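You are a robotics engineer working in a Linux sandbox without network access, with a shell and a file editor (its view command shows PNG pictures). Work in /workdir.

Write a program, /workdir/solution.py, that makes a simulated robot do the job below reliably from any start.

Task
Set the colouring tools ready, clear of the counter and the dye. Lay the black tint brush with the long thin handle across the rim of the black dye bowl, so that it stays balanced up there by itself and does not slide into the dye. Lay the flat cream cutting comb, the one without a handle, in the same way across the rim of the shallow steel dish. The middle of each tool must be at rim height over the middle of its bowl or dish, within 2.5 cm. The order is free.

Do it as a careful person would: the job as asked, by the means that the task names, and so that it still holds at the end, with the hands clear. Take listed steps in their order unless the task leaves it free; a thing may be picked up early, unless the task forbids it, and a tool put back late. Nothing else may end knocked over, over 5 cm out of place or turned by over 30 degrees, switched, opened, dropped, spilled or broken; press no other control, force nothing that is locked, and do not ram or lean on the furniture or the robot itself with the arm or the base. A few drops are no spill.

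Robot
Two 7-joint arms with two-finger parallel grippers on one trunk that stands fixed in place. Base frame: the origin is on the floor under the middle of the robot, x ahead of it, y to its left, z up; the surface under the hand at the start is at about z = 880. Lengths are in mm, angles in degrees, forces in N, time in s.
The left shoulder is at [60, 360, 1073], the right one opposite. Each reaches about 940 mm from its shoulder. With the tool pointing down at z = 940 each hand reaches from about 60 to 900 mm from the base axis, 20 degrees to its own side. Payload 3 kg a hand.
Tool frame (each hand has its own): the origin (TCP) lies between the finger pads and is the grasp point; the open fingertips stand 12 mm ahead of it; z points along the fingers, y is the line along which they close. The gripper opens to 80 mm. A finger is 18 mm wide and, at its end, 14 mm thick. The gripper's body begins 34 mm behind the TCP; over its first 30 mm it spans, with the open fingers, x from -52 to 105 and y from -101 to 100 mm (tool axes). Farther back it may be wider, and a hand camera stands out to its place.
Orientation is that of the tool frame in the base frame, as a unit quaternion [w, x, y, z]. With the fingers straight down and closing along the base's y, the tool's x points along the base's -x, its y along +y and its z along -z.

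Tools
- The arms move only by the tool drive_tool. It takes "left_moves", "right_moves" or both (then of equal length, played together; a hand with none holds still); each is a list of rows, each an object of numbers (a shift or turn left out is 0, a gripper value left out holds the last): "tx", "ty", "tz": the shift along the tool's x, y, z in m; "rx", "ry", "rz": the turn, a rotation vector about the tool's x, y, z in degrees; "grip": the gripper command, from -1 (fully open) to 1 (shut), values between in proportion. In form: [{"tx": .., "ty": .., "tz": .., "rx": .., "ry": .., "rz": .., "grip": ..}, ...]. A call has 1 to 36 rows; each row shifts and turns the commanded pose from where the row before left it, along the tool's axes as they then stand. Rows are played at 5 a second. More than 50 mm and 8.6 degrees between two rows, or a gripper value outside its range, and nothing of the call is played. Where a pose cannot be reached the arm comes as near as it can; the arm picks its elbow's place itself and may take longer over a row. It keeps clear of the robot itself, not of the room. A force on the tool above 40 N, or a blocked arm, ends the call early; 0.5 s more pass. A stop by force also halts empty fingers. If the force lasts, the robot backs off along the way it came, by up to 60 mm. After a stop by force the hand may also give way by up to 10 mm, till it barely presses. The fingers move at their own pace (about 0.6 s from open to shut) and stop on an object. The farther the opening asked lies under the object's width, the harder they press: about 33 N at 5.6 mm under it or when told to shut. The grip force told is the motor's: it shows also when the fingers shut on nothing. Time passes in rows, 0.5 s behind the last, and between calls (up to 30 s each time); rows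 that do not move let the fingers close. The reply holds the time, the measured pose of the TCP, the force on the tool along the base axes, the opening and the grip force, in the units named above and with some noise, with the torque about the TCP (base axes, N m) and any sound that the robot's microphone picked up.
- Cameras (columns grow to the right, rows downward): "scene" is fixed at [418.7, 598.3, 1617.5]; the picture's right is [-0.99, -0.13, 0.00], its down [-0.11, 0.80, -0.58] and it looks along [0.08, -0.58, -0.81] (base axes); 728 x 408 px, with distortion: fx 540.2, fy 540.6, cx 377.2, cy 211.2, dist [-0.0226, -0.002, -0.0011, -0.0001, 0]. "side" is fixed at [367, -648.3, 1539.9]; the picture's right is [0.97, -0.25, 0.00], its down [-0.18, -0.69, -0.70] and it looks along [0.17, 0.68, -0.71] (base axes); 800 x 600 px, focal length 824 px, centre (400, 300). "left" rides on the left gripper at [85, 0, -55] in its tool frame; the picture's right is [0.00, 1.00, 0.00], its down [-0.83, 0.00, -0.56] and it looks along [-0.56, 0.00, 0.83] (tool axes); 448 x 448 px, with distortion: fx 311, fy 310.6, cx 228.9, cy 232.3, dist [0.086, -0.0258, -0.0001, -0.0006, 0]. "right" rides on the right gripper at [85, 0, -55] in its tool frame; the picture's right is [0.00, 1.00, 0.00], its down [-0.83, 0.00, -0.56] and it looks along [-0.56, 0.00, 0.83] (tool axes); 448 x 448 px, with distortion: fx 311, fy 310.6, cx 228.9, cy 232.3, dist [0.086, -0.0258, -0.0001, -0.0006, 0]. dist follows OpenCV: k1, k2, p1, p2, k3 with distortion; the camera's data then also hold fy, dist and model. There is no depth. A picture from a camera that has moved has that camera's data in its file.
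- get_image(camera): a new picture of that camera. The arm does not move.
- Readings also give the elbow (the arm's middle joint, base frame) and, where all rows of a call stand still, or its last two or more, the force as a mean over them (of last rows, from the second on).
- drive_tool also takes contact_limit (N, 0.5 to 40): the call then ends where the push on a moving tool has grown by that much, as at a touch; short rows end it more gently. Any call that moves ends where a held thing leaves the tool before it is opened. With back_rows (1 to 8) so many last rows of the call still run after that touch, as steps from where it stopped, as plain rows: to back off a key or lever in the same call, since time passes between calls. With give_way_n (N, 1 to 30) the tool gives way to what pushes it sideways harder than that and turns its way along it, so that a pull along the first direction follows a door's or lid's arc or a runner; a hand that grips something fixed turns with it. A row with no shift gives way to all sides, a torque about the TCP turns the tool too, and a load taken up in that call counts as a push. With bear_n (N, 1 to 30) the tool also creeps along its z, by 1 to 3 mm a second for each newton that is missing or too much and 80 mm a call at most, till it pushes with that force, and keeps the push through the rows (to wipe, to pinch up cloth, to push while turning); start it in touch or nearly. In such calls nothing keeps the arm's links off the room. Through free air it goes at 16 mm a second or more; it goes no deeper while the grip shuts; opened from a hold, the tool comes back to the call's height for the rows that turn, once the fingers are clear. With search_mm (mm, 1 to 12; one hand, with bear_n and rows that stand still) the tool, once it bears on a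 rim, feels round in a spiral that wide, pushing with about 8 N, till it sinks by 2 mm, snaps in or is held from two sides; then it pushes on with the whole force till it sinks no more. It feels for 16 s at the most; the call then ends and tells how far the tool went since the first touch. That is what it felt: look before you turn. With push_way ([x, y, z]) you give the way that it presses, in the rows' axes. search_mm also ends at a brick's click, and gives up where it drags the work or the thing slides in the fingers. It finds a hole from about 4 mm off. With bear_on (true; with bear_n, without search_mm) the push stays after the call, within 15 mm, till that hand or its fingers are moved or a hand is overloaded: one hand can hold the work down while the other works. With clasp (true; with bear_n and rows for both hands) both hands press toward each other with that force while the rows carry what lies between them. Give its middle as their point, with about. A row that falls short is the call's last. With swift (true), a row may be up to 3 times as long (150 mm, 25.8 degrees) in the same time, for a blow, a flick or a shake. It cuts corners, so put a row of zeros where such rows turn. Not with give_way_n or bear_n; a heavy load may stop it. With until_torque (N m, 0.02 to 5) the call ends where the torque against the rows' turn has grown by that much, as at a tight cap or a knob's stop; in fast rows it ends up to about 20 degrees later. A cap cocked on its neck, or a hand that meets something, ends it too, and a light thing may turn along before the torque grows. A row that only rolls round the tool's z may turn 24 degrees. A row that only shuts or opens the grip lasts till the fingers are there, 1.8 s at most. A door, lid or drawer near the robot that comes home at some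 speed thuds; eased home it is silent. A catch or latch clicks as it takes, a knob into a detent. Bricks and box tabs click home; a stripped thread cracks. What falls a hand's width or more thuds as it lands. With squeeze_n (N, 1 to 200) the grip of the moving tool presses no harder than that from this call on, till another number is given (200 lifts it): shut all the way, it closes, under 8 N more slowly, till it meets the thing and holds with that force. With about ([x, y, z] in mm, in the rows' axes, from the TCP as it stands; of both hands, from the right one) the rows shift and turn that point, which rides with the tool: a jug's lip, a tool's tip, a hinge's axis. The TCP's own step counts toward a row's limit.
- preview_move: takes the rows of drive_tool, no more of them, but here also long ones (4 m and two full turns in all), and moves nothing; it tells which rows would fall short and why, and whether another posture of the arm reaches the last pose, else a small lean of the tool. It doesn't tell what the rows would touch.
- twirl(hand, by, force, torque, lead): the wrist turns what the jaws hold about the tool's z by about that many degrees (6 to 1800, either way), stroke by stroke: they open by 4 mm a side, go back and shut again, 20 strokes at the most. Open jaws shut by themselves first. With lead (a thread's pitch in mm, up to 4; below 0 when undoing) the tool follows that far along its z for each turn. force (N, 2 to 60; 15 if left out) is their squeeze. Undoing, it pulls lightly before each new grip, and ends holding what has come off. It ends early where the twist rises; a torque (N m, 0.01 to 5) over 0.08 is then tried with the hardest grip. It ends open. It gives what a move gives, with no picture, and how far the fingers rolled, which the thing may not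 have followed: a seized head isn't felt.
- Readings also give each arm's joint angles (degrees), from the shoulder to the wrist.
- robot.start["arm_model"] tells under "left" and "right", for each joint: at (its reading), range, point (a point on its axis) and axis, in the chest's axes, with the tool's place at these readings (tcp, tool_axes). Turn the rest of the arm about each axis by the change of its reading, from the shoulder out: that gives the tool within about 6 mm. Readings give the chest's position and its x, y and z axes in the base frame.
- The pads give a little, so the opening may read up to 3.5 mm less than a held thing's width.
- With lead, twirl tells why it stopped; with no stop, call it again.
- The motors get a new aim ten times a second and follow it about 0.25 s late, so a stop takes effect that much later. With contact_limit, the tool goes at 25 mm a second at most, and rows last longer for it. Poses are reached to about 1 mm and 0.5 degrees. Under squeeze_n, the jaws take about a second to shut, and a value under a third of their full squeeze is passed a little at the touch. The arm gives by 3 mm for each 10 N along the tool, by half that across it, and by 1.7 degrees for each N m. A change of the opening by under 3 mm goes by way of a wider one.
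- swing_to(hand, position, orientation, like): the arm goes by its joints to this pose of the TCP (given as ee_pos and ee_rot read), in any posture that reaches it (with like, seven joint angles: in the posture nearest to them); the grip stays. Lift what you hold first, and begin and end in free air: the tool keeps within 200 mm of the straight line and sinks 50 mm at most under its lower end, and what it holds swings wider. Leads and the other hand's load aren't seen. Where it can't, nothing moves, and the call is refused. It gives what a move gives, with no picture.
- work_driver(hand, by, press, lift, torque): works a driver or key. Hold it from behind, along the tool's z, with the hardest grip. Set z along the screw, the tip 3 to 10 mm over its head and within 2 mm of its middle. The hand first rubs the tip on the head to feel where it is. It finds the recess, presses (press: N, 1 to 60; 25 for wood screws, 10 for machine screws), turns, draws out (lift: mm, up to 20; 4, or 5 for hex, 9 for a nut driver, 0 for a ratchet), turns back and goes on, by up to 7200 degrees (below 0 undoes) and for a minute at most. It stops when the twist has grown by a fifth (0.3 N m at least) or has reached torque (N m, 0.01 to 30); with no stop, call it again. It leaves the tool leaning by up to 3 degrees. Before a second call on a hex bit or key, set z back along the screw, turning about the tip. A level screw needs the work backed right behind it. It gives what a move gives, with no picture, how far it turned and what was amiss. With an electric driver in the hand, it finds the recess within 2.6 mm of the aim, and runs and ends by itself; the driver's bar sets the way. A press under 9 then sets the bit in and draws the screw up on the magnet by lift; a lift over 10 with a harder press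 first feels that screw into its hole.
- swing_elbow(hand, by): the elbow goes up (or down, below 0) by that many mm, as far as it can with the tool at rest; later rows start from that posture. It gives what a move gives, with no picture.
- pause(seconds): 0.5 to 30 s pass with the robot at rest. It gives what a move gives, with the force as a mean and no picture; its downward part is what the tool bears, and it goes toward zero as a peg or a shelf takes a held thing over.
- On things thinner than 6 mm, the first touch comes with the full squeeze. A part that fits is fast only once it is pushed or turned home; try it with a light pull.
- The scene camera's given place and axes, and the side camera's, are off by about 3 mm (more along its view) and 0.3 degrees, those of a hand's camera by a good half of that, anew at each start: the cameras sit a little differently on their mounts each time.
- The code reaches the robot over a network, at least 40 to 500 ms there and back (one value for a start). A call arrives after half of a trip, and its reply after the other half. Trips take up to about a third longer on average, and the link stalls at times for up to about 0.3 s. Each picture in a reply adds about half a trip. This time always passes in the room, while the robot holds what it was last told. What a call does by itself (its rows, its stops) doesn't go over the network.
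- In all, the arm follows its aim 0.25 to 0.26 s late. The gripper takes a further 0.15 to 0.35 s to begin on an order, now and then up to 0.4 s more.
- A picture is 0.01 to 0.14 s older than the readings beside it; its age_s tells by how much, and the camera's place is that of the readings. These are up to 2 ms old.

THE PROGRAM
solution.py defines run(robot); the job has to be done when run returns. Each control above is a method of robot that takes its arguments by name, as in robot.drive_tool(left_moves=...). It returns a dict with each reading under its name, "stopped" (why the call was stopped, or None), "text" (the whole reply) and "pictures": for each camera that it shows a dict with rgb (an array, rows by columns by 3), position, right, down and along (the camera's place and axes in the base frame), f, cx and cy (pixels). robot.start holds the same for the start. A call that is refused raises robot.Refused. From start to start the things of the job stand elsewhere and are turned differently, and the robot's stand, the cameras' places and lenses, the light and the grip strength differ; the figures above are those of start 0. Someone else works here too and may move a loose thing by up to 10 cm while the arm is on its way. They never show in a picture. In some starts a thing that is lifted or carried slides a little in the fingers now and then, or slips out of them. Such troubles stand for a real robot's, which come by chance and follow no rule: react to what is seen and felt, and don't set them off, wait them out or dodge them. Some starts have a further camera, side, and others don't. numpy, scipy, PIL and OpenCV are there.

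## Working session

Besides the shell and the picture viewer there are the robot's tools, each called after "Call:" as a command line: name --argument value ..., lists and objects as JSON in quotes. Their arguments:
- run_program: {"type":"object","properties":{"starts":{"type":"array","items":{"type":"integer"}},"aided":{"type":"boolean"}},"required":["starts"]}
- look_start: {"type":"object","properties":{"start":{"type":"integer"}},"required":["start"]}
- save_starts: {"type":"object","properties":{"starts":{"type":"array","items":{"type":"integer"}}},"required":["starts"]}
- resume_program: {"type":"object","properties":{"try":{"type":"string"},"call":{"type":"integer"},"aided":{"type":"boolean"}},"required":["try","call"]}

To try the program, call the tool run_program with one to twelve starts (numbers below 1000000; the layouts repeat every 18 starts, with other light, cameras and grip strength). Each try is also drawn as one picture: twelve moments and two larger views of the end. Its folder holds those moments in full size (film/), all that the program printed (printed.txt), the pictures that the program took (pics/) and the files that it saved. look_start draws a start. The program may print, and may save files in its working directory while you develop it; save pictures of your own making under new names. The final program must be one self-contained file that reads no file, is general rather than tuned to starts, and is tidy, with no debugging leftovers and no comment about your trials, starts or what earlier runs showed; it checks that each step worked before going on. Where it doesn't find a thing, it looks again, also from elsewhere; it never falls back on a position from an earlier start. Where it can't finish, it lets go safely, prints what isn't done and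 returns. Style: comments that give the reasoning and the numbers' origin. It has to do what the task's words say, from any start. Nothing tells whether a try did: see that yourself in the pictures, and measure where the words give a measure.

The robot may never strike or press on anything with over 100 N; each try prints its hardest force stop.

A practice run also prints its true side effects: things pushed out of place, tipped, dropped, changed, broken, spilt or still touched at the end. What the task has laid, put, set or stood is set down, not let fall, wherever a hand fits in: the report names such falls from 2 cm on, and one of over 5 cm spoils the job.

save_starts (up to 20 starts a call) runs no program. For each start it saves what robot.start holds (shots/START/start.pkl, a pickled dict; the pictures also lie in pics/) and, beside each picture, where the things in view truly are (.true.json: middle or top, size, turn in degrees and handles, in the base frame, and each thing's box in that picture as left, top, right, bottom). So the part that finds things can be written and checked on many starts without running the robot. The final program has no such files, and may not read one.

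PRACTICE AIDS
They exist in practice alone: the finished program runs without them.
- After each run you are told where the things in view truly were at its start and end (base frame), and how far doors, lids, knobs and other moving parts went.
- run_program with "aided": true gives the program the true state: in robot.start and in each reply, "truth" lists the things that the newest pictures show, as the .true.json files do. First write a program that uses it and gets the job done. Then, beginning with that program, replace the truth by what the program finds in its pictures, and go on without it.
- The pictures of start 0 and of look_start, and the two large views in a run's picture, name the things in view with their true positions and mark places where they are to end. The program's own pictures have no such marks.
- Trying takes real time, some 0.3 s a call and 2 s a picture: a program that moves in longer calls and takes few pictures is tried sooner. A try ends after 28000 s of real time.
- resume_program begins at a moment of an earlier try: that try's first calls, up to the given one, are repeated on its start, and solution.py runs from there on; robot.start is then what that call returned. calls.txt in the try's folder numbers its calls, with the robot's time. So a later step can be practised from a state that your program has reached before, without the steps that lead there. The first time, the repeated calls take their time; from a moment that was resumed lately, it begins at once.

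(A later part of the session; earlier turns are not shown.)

```bash
cd /workdir && ls -la . dev && cat dev/build.sh && cat dev/p1_see.py
```

```text
.:
total 84
drwxr-xr-x  9 agent agent  4096 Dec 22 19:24 .
drwxr-xr-x 22 root  root   4096 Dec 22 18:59 ..
drwxr-xr-x  2 agent agent  4096 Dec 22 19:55 __pycache__
drwxr-xr-x  3 agent agent  4096 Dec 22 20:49 dev
drwxr-xr-x  2 agent agent  4096 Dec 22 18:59 pics
drwxr-xr-x 28 agent agent  4096 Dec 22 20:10 runs
drwxr-xr-x 20 agent agent  4096 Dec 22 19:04 shots
-rw-r--r--  1 agent agent 35728 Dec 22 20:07 solution.py
drwxr-xr-x  3 agent agent  4096 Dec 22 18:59 start0
-rw-r--r--  1 agent agent   917 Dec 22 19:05 summ.py
drwxr-xr-x  2 agent agent  4096 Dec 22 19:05 v

dev:
total 140
drwxr-xr-x 3 agent agent  4096 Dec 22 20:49 .
drwxr-xr-x 9 agent agent  4096 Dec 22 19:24 ..
-rw-r--r-- 1 agent agent  1392 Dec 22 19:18 avg.py
-rw-r--r-- 1 agent agent  1803 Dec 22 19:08 base.py
-rw-r--r-- 1 agent agent   170 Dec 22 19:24 build.sh
-rw-r--r-- 1 agent agent  1096 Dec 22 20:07 data.py
-rw-r--r-- 1 agent agent  1054 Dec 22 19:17 hm.py
-rw-r--r-- 1 agent agent  2218 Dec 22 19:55 log.py
drwxr-xr-x 2 agent agent  4096 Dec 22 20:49 old
-rw-r--r-- 1 agent agent 10494 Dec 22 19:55 old_p4.py
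-rw-r--r-- 1 agent agent 15912 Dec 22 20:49 p1_see.py
-rw-r--r-- 1 agent agent  7289 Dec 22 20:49 p2_room.py
-rw-r--r-- 1 agent agent  8368 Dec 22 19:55 p3_plan.py
-rw-r--r-- 1 agent agent 12158 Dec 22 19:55 p4_do.py
-rw-r--r-- 1 agent agent  1552 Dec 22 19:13 st.py
-rw-r--r-- 1 agent agent  1016 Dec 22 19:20 t1.py
-rw-r--r-- 1 agent agent  3142 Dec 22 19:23 t2.py
-rw-r--r-- 1 agent agent  1090 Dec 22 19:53 t3.py
-rw-r--r-- 1 agent agent  2842 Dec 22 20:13 t4.py
-rw-r--r-- 1 agent agent  2971 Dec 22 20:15 t5.py
-rw-r--r-- 1 agent agent   982 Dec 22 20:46 t6.py
-rw-r--r-- 1 agent agent  1898 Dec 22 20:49 t7.py
-rw-r--r-- 1 agent agent  1319 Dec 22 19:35 u.py
-rw-r--r-- 1 agent agent  1972 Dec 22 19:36 x1.py
-rw-r--r-- 1 agent agent   737 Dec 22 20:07 x2.py
cd /workdir; cat dev/p1_see.py dev/p2_room.py dev/p3_plan.py dev/p4_do.py > solution.py
[ "$1" = dev ] && cat dev/log.py >> solution.py
python3 -m py_compile solution.py
"""Lay the cutting comb across the steel dish and the tint brush across the dye bowl.

Both hand cameras survey the counter from above. The four things are found by their outlines, and
stereo maps everything else, so that grips and ways can be chosen clear of it. One tool is then laid
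while the other hand watches the vessel. Whatever came of that, the next survey tells what is left
to do: it is the check of the work and the way back from every mishap.

Lengths are in mm, angles in degrees and forces in N, in the base frame unless said otherwise.
"""
import functools
import itertools

import cv2
import numpy as np
from scipy import ndimage, sparse
from scipy.sparse.csgraph import dijkstra
from scipy.spatial.transform import Rotation

COUNTER_Z = 880.0  # from the robot's description; the fingers still feel for the counter


def turn_z(angle):
    return Rotation.from_euler("z", angle, degrees=True).as_matrix()


def turn_y(angle):
    return Rotation.from_euler("y", angle, degrees=True).as_matrix()


# ------------------------------------------------------------------------------------ the things


class Tool:
    """A flat tool. u runs along it from its middle; profile gives the half width at each u."""

    round = False

    def __init__(self, name, length, profile, thickness, sites, colour, faint, period, sure):
        self.name, self.length, self.thickness, self.period = name, length, thickness, period
        self.sites = sites  # where it can be gripped, each with a cost for being awkward
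        self.colour = np.float32(colour)  # the mix of log R, G, B in which it outshines the counter
        self.faint = faint  # a step per mm of that mix below which an edge counts as grain
        self.sure = sure  # the outline score from which it counts as found
        self.profile = np.array(profile, float)
        self.width = 2 * self.profile[:, 1].max()
        corners = np.vstack([self.profile * [1, -1], self.profile[::-1]])
        points, normals = [], []
        for a, b in zip(corners, np.roll(corners, -1, axis=0)):
            count = int(np.linalg.norm(b - a) / 3.5) + 1
            points += [a + (b - a) * (k + 0.5) / count for k in range(count)]
            normals += [np.array([a[1] - b[1], b[0] - a[0]]) / np.linalg.norm(b - a)] * count
        self.points, self.normals = np.array(points), np.array(normals)
        # The short ends alone fix the place along the tool, so they count three times.
        self.weights = 1 + 2 * np.abs(self.normals[:, 0])
        self.sides = (self.points[:, 1] > 0).astype(int)
        self.outline_z = thickness - 1

    def width_at(self, u):
        return 2 * np.interp(u, *self.profile.T)


class Vessel:
    """A round vessel, known by the circle of its rim."""

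    round = True
    sure = 0.3
    outline_z = 0

    def __init__(self, name, radius, height):
        self.name, self.radius, self.rim_z = name, radius, COUNTER_Z + height
        a = np.radians(np.arange(0, 360, 4))
        self.normals = np.stack([np.cos(a), np.sin(a)], 1)
        self.points = radius * self.normals
        self.weights, self.sides = np.ones(len(a)), np.zeros(len(a), int)


# The sizes are those of the things themselves. The brush's outline is its black part: the handle,
# the shoulder and the head, whose parallel sides are the best place to hold it. It is darker than
# the counter, and less red. The comb is about as bright as the counter but greener; it can be held
# anywhere, best near its middle. An outline scores 1 if all of it lies on sharp edges; wood grain
# and clutter give the brush up to 0.45, the comb 0.35 and a rim 0.25.
BRUSH = Tool("tint brush", 199, [(-99.5, 2), (20, 6), (50, 19), (70, 19)], 6,
             sites={60: 0.0, 5: 1.0, -15: 1.5, -35: 2.5, -55: 4.0},
             colour=(-1.5, 0, 0.5), faint=0.08, period=360, sure=0.5)
COMB = Tool("cutting comb", 185, [(-92.5, 14.5), (92.5, 14.5)], 4,
            sites={u: (u / 60) ** 2 for u in range(-75, 76, 15)},
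            colour=(-1.5, 2.6, -1.0), faint=0.02, period=180, sure=0.42)
BOWL = Vessel("dye bowl", 60.5, 56)
DISH = Vessel("steel dish", 58.5, 31)
# The comb goes first: the brush, once laid, lies higher and would be more in the way.
JOBS = ((COMB, DISH), (BRUSH, BOWL))

UPWARD = 2.5  # heights are known better than places, so 1 mm above a thing counts as 2.5 beside it


class Place:
    """Where a thing is: the middle of a vessel's rim, or of a tool's underside with its heading and
    its pitch (above 0 where its +u end is the higher)."""

    def __init__(self, thing, position, heading=0.0, pitch=0.0, score=1.0):
        self.thing, self.position = thing, np.array(position, float)
        self.heading, self.pitch, self.score = heading, pitch, score
        self.axes = turn_z(heading) @ turn_y(-pitch)

    def distance(self, points):
        """How far the points are from the thing and from the space under it."""
        d = points - self.position.astype(np.float32)
        if self.thing.round:
            aside, above = np.hypot(d[..., 0], d[..., 1]) - self.thing.radius - 2, d[..., 2]
            # Fingertips may dip 18 mm inside the rim: that is above the dye and the dish's floor.
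            inside = np.minimum(-aside - 8, above + 18)
        else:
            u, v, above = np.moveaxis(d @ self.axes.astype(np.float32), -1, 0)
            aside = np.hypot(np.maximum(np.abs(u) - self.thing.length / 2, 0),
                             np.maximum(np.abs(v) - self.thing.width / 2, 0))
            above, inside = above - self.thing.thickness - 2, 0
        return np.maximum(np.hypot(np.maximum(aside, 0), UPWARD * np.maximum(above, 0)), inside)

    def hull(self, margin):
        """The corners of a convex body round the thing."""
        thing = self.thing
        if thing.round:
            # Both vessels narrow to about four fifths at the foot.
            rings = ((thing.radius + margin, 0), (0.8 * thing.radius + margin, COUNTER_Z - thing.rim_z))
            return self.position + [(*(r * n), z) for r, z in rings for n in thing.normals[::3]]
        u, v = thing.length / 2 + margin, thing.width / 2 + margin
        corners = itertools.product((-u, u), (-v, v), (0, thing.thickness))
        return self.position + np.array(list(corners)) @ self.axes.T


# ---------------------------------------------------------------------------------------- seeing

HIDDEN, OPEN, VESSEL = 0, 1, 2


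class Picture:
    """A picture with its camera; zones tells of each pixel what is known to lie there."""

    def __init__(self, data, hand):
        self.data, self.rgb = data, np.asarray(data["rgb"])
        # Steps of the logarithm do not change with the light or the camera's colour cast.
        self.log = np.log(self.rgb.astype(np.float32) + 10)
        self.position, self.right, self.down, self.along = (
            np.asarray(data[key], float) for key in ("position", "right", "down", "along"))
        self.zones = np.full(self.rgb.shape[:2], HIDDEN, np.uint8)
        self.zones[2:-2, 2:-2] = OPEN
        # The camera's own fingers, each a tip and a thicker root, with 2 to 3 mm to spare.
        position, axes, opening = hand
        for side, (across, along) in itertools.product((-1, 1), (((-2, 17), (14, -8)), ((4, 30), (-6, -40)))):
            box = [(x, side * (opening / 2 + y), z) for x in (-12, 12) for y in across for z in along]
            self.mark(position + np.array(box) @ axes.T, HIDDEN)

    def pixels(self, points):
        d = points - self.position
        depth = np.maximum(d @ self.along, 1e-3)
        x, y = d @ self.right / depth, d @ self.down / depth
        k1, k2, p1, p2, k3 = self.data.get("dist", np.zeros(5))
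        # Far outside the picture the lens's polynomial would fold back, so it is held still there.
        xc, yc = np.clip(x, -0.9, 0.9), np.clip(y, -0.9, 0.9)
        r2 = xc * xc + yc * yc
        gain = 1 + r2 * (k1 + r2 * (k2 + r2 * k3))
        x = x * gain + 2 * p1 * xc * yc + p2 * (r2 + 2 * xc * xc)
        y = y * gain + 2 * p2 * xc * yc + p1 * (r2 + 2 * yc * yc)
        u = self.data["f"] * x + self.data["cx"]
        v = self.data.get("fy", self.data["f"]) * y + self.data["cy"]
        return np.clip(np.stack([u, v], -1), -5000, 5000).astype(np.float32)

    def silhouette(self, hull):
        mask = np.zeros_like(self.zones)
        cv2.fillConvexPoly(mask, cv2.convexHull(np.round(self.pixels(hull)).astype(np.int32)), 1)
        return mask > 0

    def mark(self, hull, zone):
        self.zones[self.silhouette(hull) & (self.zones != HIDDEN)] = zone

    def covers(self, hull, points):
        """Which of the points lie in line with the convex body, seen from this camera."""
        pixels = np.clip(np.round(self.pixels(points)).astype(int), 0, np.array(self.zones.shape[::-1]) - 1)
        return self.silhouette(hull)[pixels[..., 1], pixels[..., 0]]

    def sample(self, image, points):
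        pixels = self.pixels(points)
        return (cv2.remap(image, pixels, None, cv2.INTER_LINEAR),
                cv2.remap(self.zones, pixels, None, cv2.INTER_NEAREST))

    def slopes(self, grid, step):
        """The picture thrown on a level grid: its slopes along x and y for each colour, and its zones."""
        plan, zones = self.sample(self.log, grid)
        plan = cv2.GaussianBlur(plan, (0, 0), max(0.8, 0.9 / step))
        # An edge is blurred over some 1.5 mm; a coarser grid takes all of it in one step.
        gx, gy = (np.gradient(plan, axis=k) / np.float32(min(step, 1.5)) for k in (0, 1))
        return gx, gy, zones * cv2.erode(np.minimum(zones, OPEN), np.ones((5, 5), np.uint8))


def level_grid(middle, z, counts, step):
    x, y = np.meshgrid(*(c + np.arange(-n, n + 1) * step for c, n in zip(middle, counts)), indexing="ij")
    return np.dstack([x, y, np.full_like(x, z)])


def edge_field(pictures, thing, grid, step):
    """The mean over the pictures of the edges on a level grid. Edges that really lie at the grid's
    height agree and stay; those above or below it blur away.

    Against the counter a tool's edge has a known sign: layers 0 and 1 point into the tool. Against
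    black dye or shining steel it has not, nor has a rim: layers 2 and 3 hold the doubled angle of
    such edges. Layer 4 tells where anything is seen at all.
    """
    total = np.zeros((5, *grid.shape[:2]), np.float32)
    for picture in pictures:
        gx, gy, zones = picture.slopes(grid, step)
        unsigned = zones != HIDDEN if thing.round else zones == VESSEL
        xx, yy, xy = (np.einsum("ijc,ijc->ij", a, b) / 3 for a, b in ((gx, gx), (gy, gy), (gx, gy)))
        total[2:4] += np.array([xx - yy, 2 * xy]) * (unsigned / (xx + yy + 0.03 ** 2))  # 0.03: the grain
        if not thing.round:
            slope = np.array([gx @ thing.colour, gy @ thing.colour])
            total[:2] += slope * ((zones == OPEN) / np.sqrt((slope ** 2).sum(0) + thing.faint ** 2))
        total[4] += zones != HIDDEN
    return total / np.maximum(total[4], 1)


def match(pictures, thing, middle, span, poses, step):
    """The places within span of middle where the thing's outline fits best, the best first.

    poses lists the (z, heading, pitch) to try. A tool scores as the worse of its two long sides,
    which a single long edge such as the counter's cannot feign.
    """
    counts = (np.array(span) / step).astype(int)
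    rows, columns = 2 * counts + 1
    reach = int(np.linalg.norm(thing.points, axis=1).max() / step) + 2
    base_z = poses[0][0] + thing.outline_z

    @functools.lru_cache(None)
    def layer(k):
        return edge_field(pictures, thing, level_grid(middle, base_z + 2 * step * k, counts + reach, step), step)

    best, choice = np.full((rows, columns), -1.0), np.zeros((rows, columns), int)
    mass = np.bincount(thing.sides, thing.weights)[:, None, None]
    for index, (z, heading, pitch) in enumerate(poses):
        points = thing.points @ (turn_z(heading) @ turn_y(-pitch))[:, :2].T + [0, 0, z - poses[0][0]]
        cells = np.round(points / [step, step, 2 * step]).astype(int) + [reach, reach, 0]
        nx, ny = turn_z(heading)[:2, :2] @ thing.normals.T
        mixes = np.float32(np.array([nx, ny, nx * nx - ny * ny, 2 * nx * ny]) * thing.weights).T
        fit, seen = np.zeros((2, len(mass), rows, columns), np.float32)
        for (i, j, k), mix, weight, side in zip(cells, mixes, np.float32(thing.weights), thing.sides):
            window = layer(k)[:, i:i + rows, j:j + columns]
            fit[side] += np.einsum("c,cij->ij", mix, window[:4])
            seen[side] += weight * window[4]
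        # Up to 40 % of the outline may be out of sight without loss.
        score = (fit / np.maximum(seen, 0.6 * mass)).min(0)
        choice[score > best] = index
        best = np.maximum(best, score)
    peaks = np.argwhere(best == ndimage.maximum_filter(best, int(40 / step)))
    places = []
    for i, j in sorted(peaks, key=lambda peak: -best[tuple(peak)])[:20]:
        z, heading, pitch = poses[choice[i, j]]
        x, y = middle[:2] + (np.array([i, j]) - counts) * step
        places.append(Place(thing, (x, y, z), heading, pitch, best[i, j]))
    return places


def refine(cameras, place, leaning):
    """Fit a rough place finely. The two cameras disagree by up to 5 mm, which would blur their
    mean, so each is fitted alone."""
    turns = [0] if place.thing.round else np.arange(-2.25, 2.3, 0.75)
    rises, tips = ((0, -6, -3, 3, 6), (0, -3, -1.5, 1.5, 3)) if leaning else ([0], [0])
    poses = [(place.position[2] + rise, place.heading + turn, place.pitch + tip)
             for rise, turn, tip in itertools.product(rises, turns, tips)]
    fits = [match(pictures, place.thing, place.position, (7, 7), poses, 0.9)[0] for pictures in cameras]
    best = max(fits, key=lambda fit: fit.score)
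    if best.score > 0:
        weights = [max(fit.score - 0.7 * best.score, 0) for fit in fits]
        best.position = np.average([fit.position for fit in fits], axis=0, weights=weights)
    return best


def locate(cameras, thing, middle, span, poses, possible, leaning=False):
    """The best place of the thing that is possible, or None. cameras holds each camera's pictures."""
    rough = match(sum(cameras, []), thing, np.asarray(middle, float), span, poses, 2.5)
    places = [refine(cameras, place, leaning) for place in list(filter(possible, rough))[:3]]
    return max(places, key=lambda place: place.score, default=None)


def stands_still(before, after, place):
    """Whether a vessel is still where it was, told from two pictures from the same viewpoint.

    A rim that is mostly hidden is hard to know by its circle, so the vessel's whole look in the
    first picture is sought in the second, as far as 110 mm around. It correlates by about 0.9 with
    itself and by 0.4 at most with other things.
    """
    step, half, around = 1.5, 56, 74
    grid = level_grid(place.position, place.position[2], (half + around,) * 2, step)
    fields, seen = [], []
    for picture in (before, after):
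        gx, gy, zones = picture.slopes(grid, step)
        slope = np.dstack([gx.mean(2), gy.mean(2)])
        seen.append(np.float32(zones != HIDDEN))
        fields.append(slope / np.sqrt((slope ** 2).sum(2, keepdims=True) + 0.03 ** 2) * seen[-1][..., None])
    inner = (slice(around, -around),) * 2
    mask = (seen[0] * before.covers(place.hull(4), grid))[inner]
    template = fields[0][inner] * mask[..., None]
    energy = (template ** 2).sum(2)

    def correlate(image, kernel):
        return cv2.matchTemplate(np.float32(image), np.float32(kernel), cv2.TM_CCORR)

    least = 0.2 * energy.sum() + 1e-6  # less than a fifth of the vessel proves little
    score = correlate(fields[1], template) / np.sqrt(
        np.maximum(correlate(seen[1], energy), least) * np.maximum(correlate((fields[1] ** 2).sum(2), mask), least))
    here = score[around - 4:around + 5, around - 4:around + 5].max()
    return here > max(0.55, score.max() - 0.03)
```

```bash
cd /workdir && cat dev/p2_room.py
```

```text
# -------------------------------------------------------------------------------------- the room


def stereo_points(a, b):
    """The points that two pictures of one hand camera, taken side by side, both show."""
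    if (b.position - a.position) @ a.right < 0:
        a, b = b, a
    base = np.linalg.norm(b.position - a.position)
    across = (b.position - a.position) / base
    along = a.along - across * (a.along @ across)
    along /= np.linalg.norm(along)
    rows, columns = a.zones.shape
    f, most = a.data["f"], 128  # over a base of 70 mm, a shift of 128 px is 170 mm from the camera
    u, v = np.meshgrid(np.arange(-most, columns) - columns / 2, np.arange(rows) - rows / 2)
    rays = u[..., None] / f * across + v[..., None] / f * np.cross(along, across) + along
    (rgb_a, zones_a), (rgb_b, zones_b) = (p.sample(p.rgb, p.position + 100 * rays) for p in (a, b))
    # P1 and P2 are OpenCV's advice for 5 x 5 blocks in colour.
    matcher = cv2.StereoSGBM_create(0, most, 5, P1=600, P2=2400, disp12MaxDiff=1, uniquenessRatio=10,
                                    speckleWindowSize=100, speckleRange=1, mode=cv2.STEREO_SGBM_MODE_HH)
    shift = matcher.compute(rgb_a, rgb_b) / 16.0
    partner = np.clip(np.round(np.arange(columns + most) - shift).astype(int), 0, columns + most - 1)
    good = (shift > 10) & (zones_a != HIDDEN) & (np.take_along_axis(zones_b, partner, 1) != HIDDEN)
    rays, shift = rays[good], shift[good]
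    # The errors of the camera's mount offset all shifts alike; the counter tells by how much.
    excess = shift - f * base * rays[:, 2] / (COUNTER_Z - a.position[2])
    if np.any(np.abs(excess) < 3):
        shift = shift - np.median(excess[np.abs(excess) < 3])
    return a.position + rays * (f * base / shift)[:, None]


class Room:
    """What stands on the counter: the job's things by their places, and a map of all the rest."""

    CELL = 4.0
    CORNER = np.array([300.0, -680.0, COUNTER_Z])  # the map spans all that the hands can reach
    SHAPE = (200, 340, 32)

    def __init__(self, pairs):
        self.clouds = [(a, b, stereo_points(a, b)) for a, b in pairs]
        self.places = {}
        level = [np.isfinite(self.tops(cloud[np.abs(cloud[:, 2] - COUNTER_Z) < 5])) for _, _, cloud in self.clouds]
        level = ndimage.binary_opening(np.sum(level, axis=0) >= 2, iterations=3)
        counter = np.zeros(self.SHAPE[:2], np.uint8)
        if level.any():
            cv2.fillConvexPoly(counter, cv2.convexHull(cv2.findNonZero(level.astype(np.uint8))), 1)
        self.inland = ndimage.distance_transform_edt(counter) * self.CELL  # how far from its edge
        self.map_clutter()

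    def cells(self, points):
        size = points.shape[-1]
        index = np.floor((points - self.CORNER[:size].astype(np.float32)) / self.CELL).astype(np.int32)
        return tuple(np.clip(index[..., k], 0, self.SHAPE[k] - 1) for k in range(size))

    def tops(self, cloud):
        top = np.full(self.SHAPE[:2], -np.inf)
        np.maximum.at(top, self.cells(cloud[:, :2]), cloud[:, 2] - COUNTER_Z)
        return ndimage.maximum_filter(top, 3)

    def map_clutter(self):
        """Map all but the things in places. Those are left out with what stereo makes of them: dye,
        steel and the comb's teeth fool it, and it smears a rim up to 35 mm outward."""
        tops = []
        for a, b, cloud in self.clouds:
            keep = np.ones(len(cloud), bool)
            for place in self.places.values():
                keep &= ~a.covers(place.hull(12), cloud) & ~b.covers(place.hull(12), cloud)
                if place.thing.round:
                    d = cloud - place.position
                    keep &= (np.hypot(d[:, 0], d[:, 1]) > place.thing.radius + 35) | (d[:, 2] > 10)
            tops.append(self.tops(cloud[keep]))
        height = np.sort(tops, axis=0)[-2]  # two pairs of pictures must agree
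        # What is taller than the vessels is gone round, never over. The ground behind it is unseen
        # and counts as taken, as do gaps of under 60 mm beside it.
        tall = np.maximum.accumulate(ndimage.binary_opening(height > 60), axis=0)
        tall = ndimage.minimum_filter1d(ndimage.maximum_filter1d(tall, 15, axis=1), 15, axis=1)
        # Stereo is good to about 8 mm in height: lower bumps are noise, and higher ones get that much more.
        self.top = np.where(tall, np.inf, np.where(ndimage.binary_opening(height > 8), height + 8, -np.inf))
        solid = self.top[..., None] > np.arange(self.SHAPE[2]) * self.CELL
        self.gap = (ndimage.distance_transform_edt(~solid, (1, 1, UPWARD)) * self.CELL).astype(np.float32)

    def clearance(self, points, ignore=()):
        gap = self.gap[self.cells(points)]
        for thing, place in self.places.items():
            if thing not in ignore:
                gap = np.minimum(gap, place.distance(points))
        return gap

    def possible(self, place):
        """Whether a thing could be there: over the counter, and in no vessel or tall thing."""
        cell = self.cells(place.position[:2])
        if place.thing.round:
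            others = [other.position[:2] for other in self.places.values() if other.thing.round]
            return self.inland[cell] > 30 and all(np.linalg.norm(place.position[:2] - other) > 100 for other in others)
        return self.inland[cell] > 0 and self.top[cell] < np.inf

    def find_things(self, cameras, disturbed):
        """Fill places from the pictures. disturbed tells where tools were last that may have fallen."""
        middle, span = (710, 0), (290, 540)  # as far as the hands reach over the counter
        for vessel in (BOWL, DISH):
            place = locate(cameras, vessel, middle, span, [(vessel.rim_z, 0, 0)], self.possible)
            if place and place.score > vessel.sure:
                self.places[vessel] = place
                for picture in sum(cameras, []):
                    picture.mark(place.hull(2), VESSEL)
        self.map_clutter()
        vessels = list(self.places.values())
        for tool, _ in JOBS:
            headings = np.arange(0, tool.period, 3.0)
            found = [locate(cameras, tool, middle, span, [(COUNTER_Z, h, 0) for h in headings], self.possible)]
            for rim in vessels:
                poses = [(rim.position[2], h, 0) for h in headings]
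                found.append(locate(cameras, tool, rim.position, (55, 55), poses, self.possible))
            best = max(filter(None, found), key=lambda place: place.score, default=None)
            if tool in disturbed:
                # A fallen tool may lean on something, its lower end on the counter or held up a little.
                poses = [(COUNTER_Z + foot + tool.length / 2 * abs(np.sin(np.radians(pitch))), heading, pitch)
                         for foot in (1, 10, 20) for heading in headings for pitch in range(-30, 31, 5)]
                place = locate(cameras, tool, disturbed[tool], (90, 90), poses, self.possible, leaning=True)
                # With so many more poses to choose from, it has to fit clearly better than a level one.
                if place and (best is None or place.score > best.score + 0.06):
                    best = place
            if best and best.score > tool.sure:
                self.places[tool] = best
        self.map_clutter()
```

```bash
cd /workdir && cat dev/p3_plan.py
```

```text
def hand_axes(yaw, tilt):
    return turn_z(yaw) @ np.diag([-1.0, 1.0, -1.0]) @ turn_y(tilt)


def box_points(x, y, z, spacing=17):
    ticks = [np.linspace(lo, hi, int(np.ceil((hi - lo) / spacing)) + 1) for lo, hi in (x, y, z)]
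    grid = np.stack(np.meshgrid(*ticks, indexing="ij"), -1)
    inner = np.zeros(grid.shape[:3], bool)
    inner[1:-1, 1:-1, 1:] = True
    return grid[~inner]


def hand_parts(opening):
    tip, root = opening / 2 + 15, opening / 2 + 27
    boxes = [((-10, 10), (-tip, tip), (11, 12)), ((-11, 11), (-root, root), (-20, -19))]
    parts = [np.vstack([box_points(*box) for box in boxes]),
             np.vstack([box_points((-19, 19), (-102, 102), (-108, -34), 25), box_points((-19, 19), (-102, 102), (-35, -34), 13),
                        box_points((-32, 32), (-45, 45), (-50, -49))]),
             box_points((-52, -32), (-17, 17), (-82, -46)),
             box_points((73, 107), (-14, 14), (-85, -52)),
             box_points((-75, -30), (30, 75), (-150, -113), 25)]
    a = np.radians(np.arange(0, 360, 30))
    return parts + [np.vstack([np.stack([46 * np.cos(a), 46 * np.sin(a), 0 * a + z], 1) for z in (-110, -200, -285)])]


class Carrier:
    """A hand and what it holds, as one rigid body that moves level: a state is (x, y, z, yaw) of its origin."""

    def __init__(self, arm, tilt, opening, tcp=(0, 0, 0), load=None):
        self.arm, self.tilt, self.tcp = arm, tilt, np.array(tcp, float)
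        self.axes = hand_axes(0, tilt)
        self.points = self.tcp + np.vstack(hand_parts(opening)) @ self.axes.T
        if load is not None:
            self.points = np.vstack([self.points, load])

    def carried(self, states, points):
        states, points = np.asarray(states, np.float32), np.asarray(points, np.float32)
        c, s = np.cos(np.radians(states[:, 3:])), np.sin(np.radians(states[:, 3:]))
        x, y, z = points.T
        return np.stack([c * x - s * y, s * x + c * y, 0 * c + z], -1) + states[:, None, :3]

    def pose(self, state):
        return np.r_[self.carried([state], [self.tcp])[0, 0], state[3], self.tilt]

    def wrist(self, states):
        tcp, back = np.moveaxis(self.carried(states, [self.tcp, self.tcp - 207 * self.axes[:, 2]]), 1, 0)
        axis, out = (tcp - back) / 207, back - self.arm.shoulder
        out = out - axis * np.sum(out * axis, 1, keepdims=True)
        return back - 88 * out / np.linalg.norm(out, axis=1, keepdims=True)

    def strain(self, states):
        reach = self.wrist(states) - self.arm.shoulder
        stretch = np.linalg.norm(reach, axis=1)
        roll = self.arm.side * (np.asarray(states)[:, 3] - np.degrees(np.arctan2(reach[:, 1], reach[:, 0])))
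        spare = np.minimum(roll + 209, 119 - roll)
        cost = (np.maximum(stretch - 670, 0) / 25) ** 2 + (np.maximum(25 - spare, 0) / 15) ** 2
        return np.where((stretch < 708) & (stretch > 300) & (spare > 6), cost, np.inf)

    def clearance(self, room, states, ignore):
        wrist = self.wrist(states)
        forearm = wrist[:, None] + (self.arm.shoulder - wrist)[:, None] * np.array([0, 0.15, 0.3])[:, None]
        return np.minimum(room.clearance(self.carried(states, self.points), ignore).min(1),
                          room.gap[room.cells(forearm)].min(1) - 85)

    def cost(self, room, states, ignore=()):
        states = np.asarray(states, float)
        cost = self.strain(states)
        for chunk in np.array_split(np.flatnonzero(np.isfinite(cost)), len(states) // 1000 + 1):
            if len(chunk):
                gap = self.clearance(room, states[chunk], ignore)
                cost[chunk] += np.where(gap > 5, (np.maximum(35 - gap, 0) / 12) ** 2, np.inf)
        return cost


class Grip:
    """A way to hold a tool: where along it, which way round, and how the hand leans."""

    def __init__(self, arm, tool, site, flip, tilt):
        self.arm, self.tool, self.site, self.flip, self.tilt = arm, tool, site, flip, tilt
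        self.width = tool.width_at(site)
        self.opening = self.width + 24
        lean = np.radians(tilt)
        self.tcp = turn_z(flip) @ [site, 0, 0] + [12 * np.sin(lean), 0, 12 * np.cos(lean) + 9 * abs(np.sin(lean))]

    def carrier(self, loaded):
        load = box_points((-self.tool.length / 2, self.tool.length / 2), (-self.tool.width / 2, self.tool.width / 2), (0, 1))
        return Carrier(self.arm, self.tilt, self.opening, self.tcp, load if loaded else None)

    def states_at(self, place):
        return np.array([[*place.position, (place.heading + self.flip) % 360 + k] for k in (-360, 0)])

    def best_pick(self, room, place):
        states = self.states_at(place)
        costs = self.carrier(False).cost(room, states, (self.tool,))
        return costs.min(), states[costs.argmin()]

    def best_lay(self, room, spots, ignore, yaw_now):
        states = np.array([[*spot, yaw] for spot in spots for yaw in range(-250, 251, 5)], float)
        carrier = self.carrier(True)
        costs = carrier.strain(states + [0, 0, RETREAT, 0]) + np.abs(states[:, 3] - yaw_now) / 200
        near = np.isfinite(costs)
        costs[near] += carrier.cost(room, states[near], ignore)
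        return costs.min(), states[costs.argmin()]


RETREAT = 50


def plan_grips(room, arms, tool, spots, ignore):
    plans = []
    for arm in arms:
        for site, awkward in tool.grips.items():
            for flip in (0, 180):
                for tilt in (-20, -10, 0, 10, 20):
                    grip = Grip(arm, tool, site, flip, tilt)
                    cost, pick = grip.best_pick(room, room.places[tool])
                    if np.isfinite(cost):
                        lay_cost, lay = grip.best_lay(room, spots, ignore, pick[3])
                        plans.append((cost + lay_cost + awkward + (tilt / 14) ** 2, grip, pick, lay))
    return sorted((plan for plan in plans if np.isfinite(plan[0])), key=lambda plan: plan[0])


def plan_path(room, carrier, start, goal, ignore=(), over_counter=False):
    """States from start to goal at the goal's height that keep clear of everything, or None."""
    start, goal = np.r_[start[:2], goal[2], start[3]], np.array(goal, float)

    def costs(states):
        cost = carrier.cost(room, states, ignore)
        if over_counter:
            cost += (np.maximum(60 - room.inland[room.cells(states[:, :2])], 0) / 15) ** 2
        return cost

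    def length(step):
        return np.linalg.norm(step * [1, 1, 1, 1.5], axis=-1)

    def leg_cost(a, b):
        count = int(length(b - a) / 8) + 1
        return length(b - a) * (1 + costs(a + np.outer((np.arange(count) + 1) / count, b - a)).mean())

    if leg_cost(start, goal) <= length(goal - start) * (1.2 + costs(np.array([start, goal])).max()) < np.inf:
        return [start, goal]
    ticks = []
    for k, step, room_around in ((0, 20, 160), (1, 20, 100), (3, 15, 45)):
        low, high = sorted((start[k], goal[k]))
        ticks.append(np.unique(np.r_[low - np.arange(0, room_around + 1, step), high + np.arange(0, room_around + 1, step),
                                     np.linspace(low, high, int((high - low) / step) + 2)]))
    x, y, yaw = np.meshgrid(*ticks, indexing="ij")
    states = np.stack([x, y, 0 * x + goal[2], yaw], -1).reshape(-1, 4)
    cost = costs(states)
    first, last = (np.argmin(length(states - end)) for end in (start, goal))
    cost[first] = min(cost[first], 10)
    index = np.arange(len(states)).reshape(x.shape)
    padded = np.pad(index, 1, constant_values=-1)
    a = np.tile(index.ravel(), 27)
    b = np.concatenate([padded[i:i + x.shape[0], j:j + x.shape[1], k:k + x.shape[2]].ravel() for i, j, k in np.ndindex(3, 3, 3)])
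    keep = (b > a) & np.isfinite(cost[a] + cost[b])
    a, b = a[keep], b[keep]
    graph = sparse.csr_matrix((length(states[a] - states[b]) * (1 + (cost[a] + cost[b]) / 2) + 1e-6, (a, b)), (len(states),) * 2)
    total, previous = dijkstra(graph, directed=False, indices=last, return_predecessors=True)
    if not np.isfinite(total[first]):
        return None
    nodes = [first]
    while nodes[-1] != last:
        nodes.append(previous[nodes[-1]])
    path, at = [start], 0
    while at < len(nodes) - 1:
        at = next((k for k in range(len(nodes) - 1, at + 1, -1)
                   if leg_cost(states[nodes[at]], states[nodes[k]]) <= 1.03 * (total[nodes[at]] - total[nodes[k]])), at + 1)
        path.append(states[nodes[at]])
    return path
```

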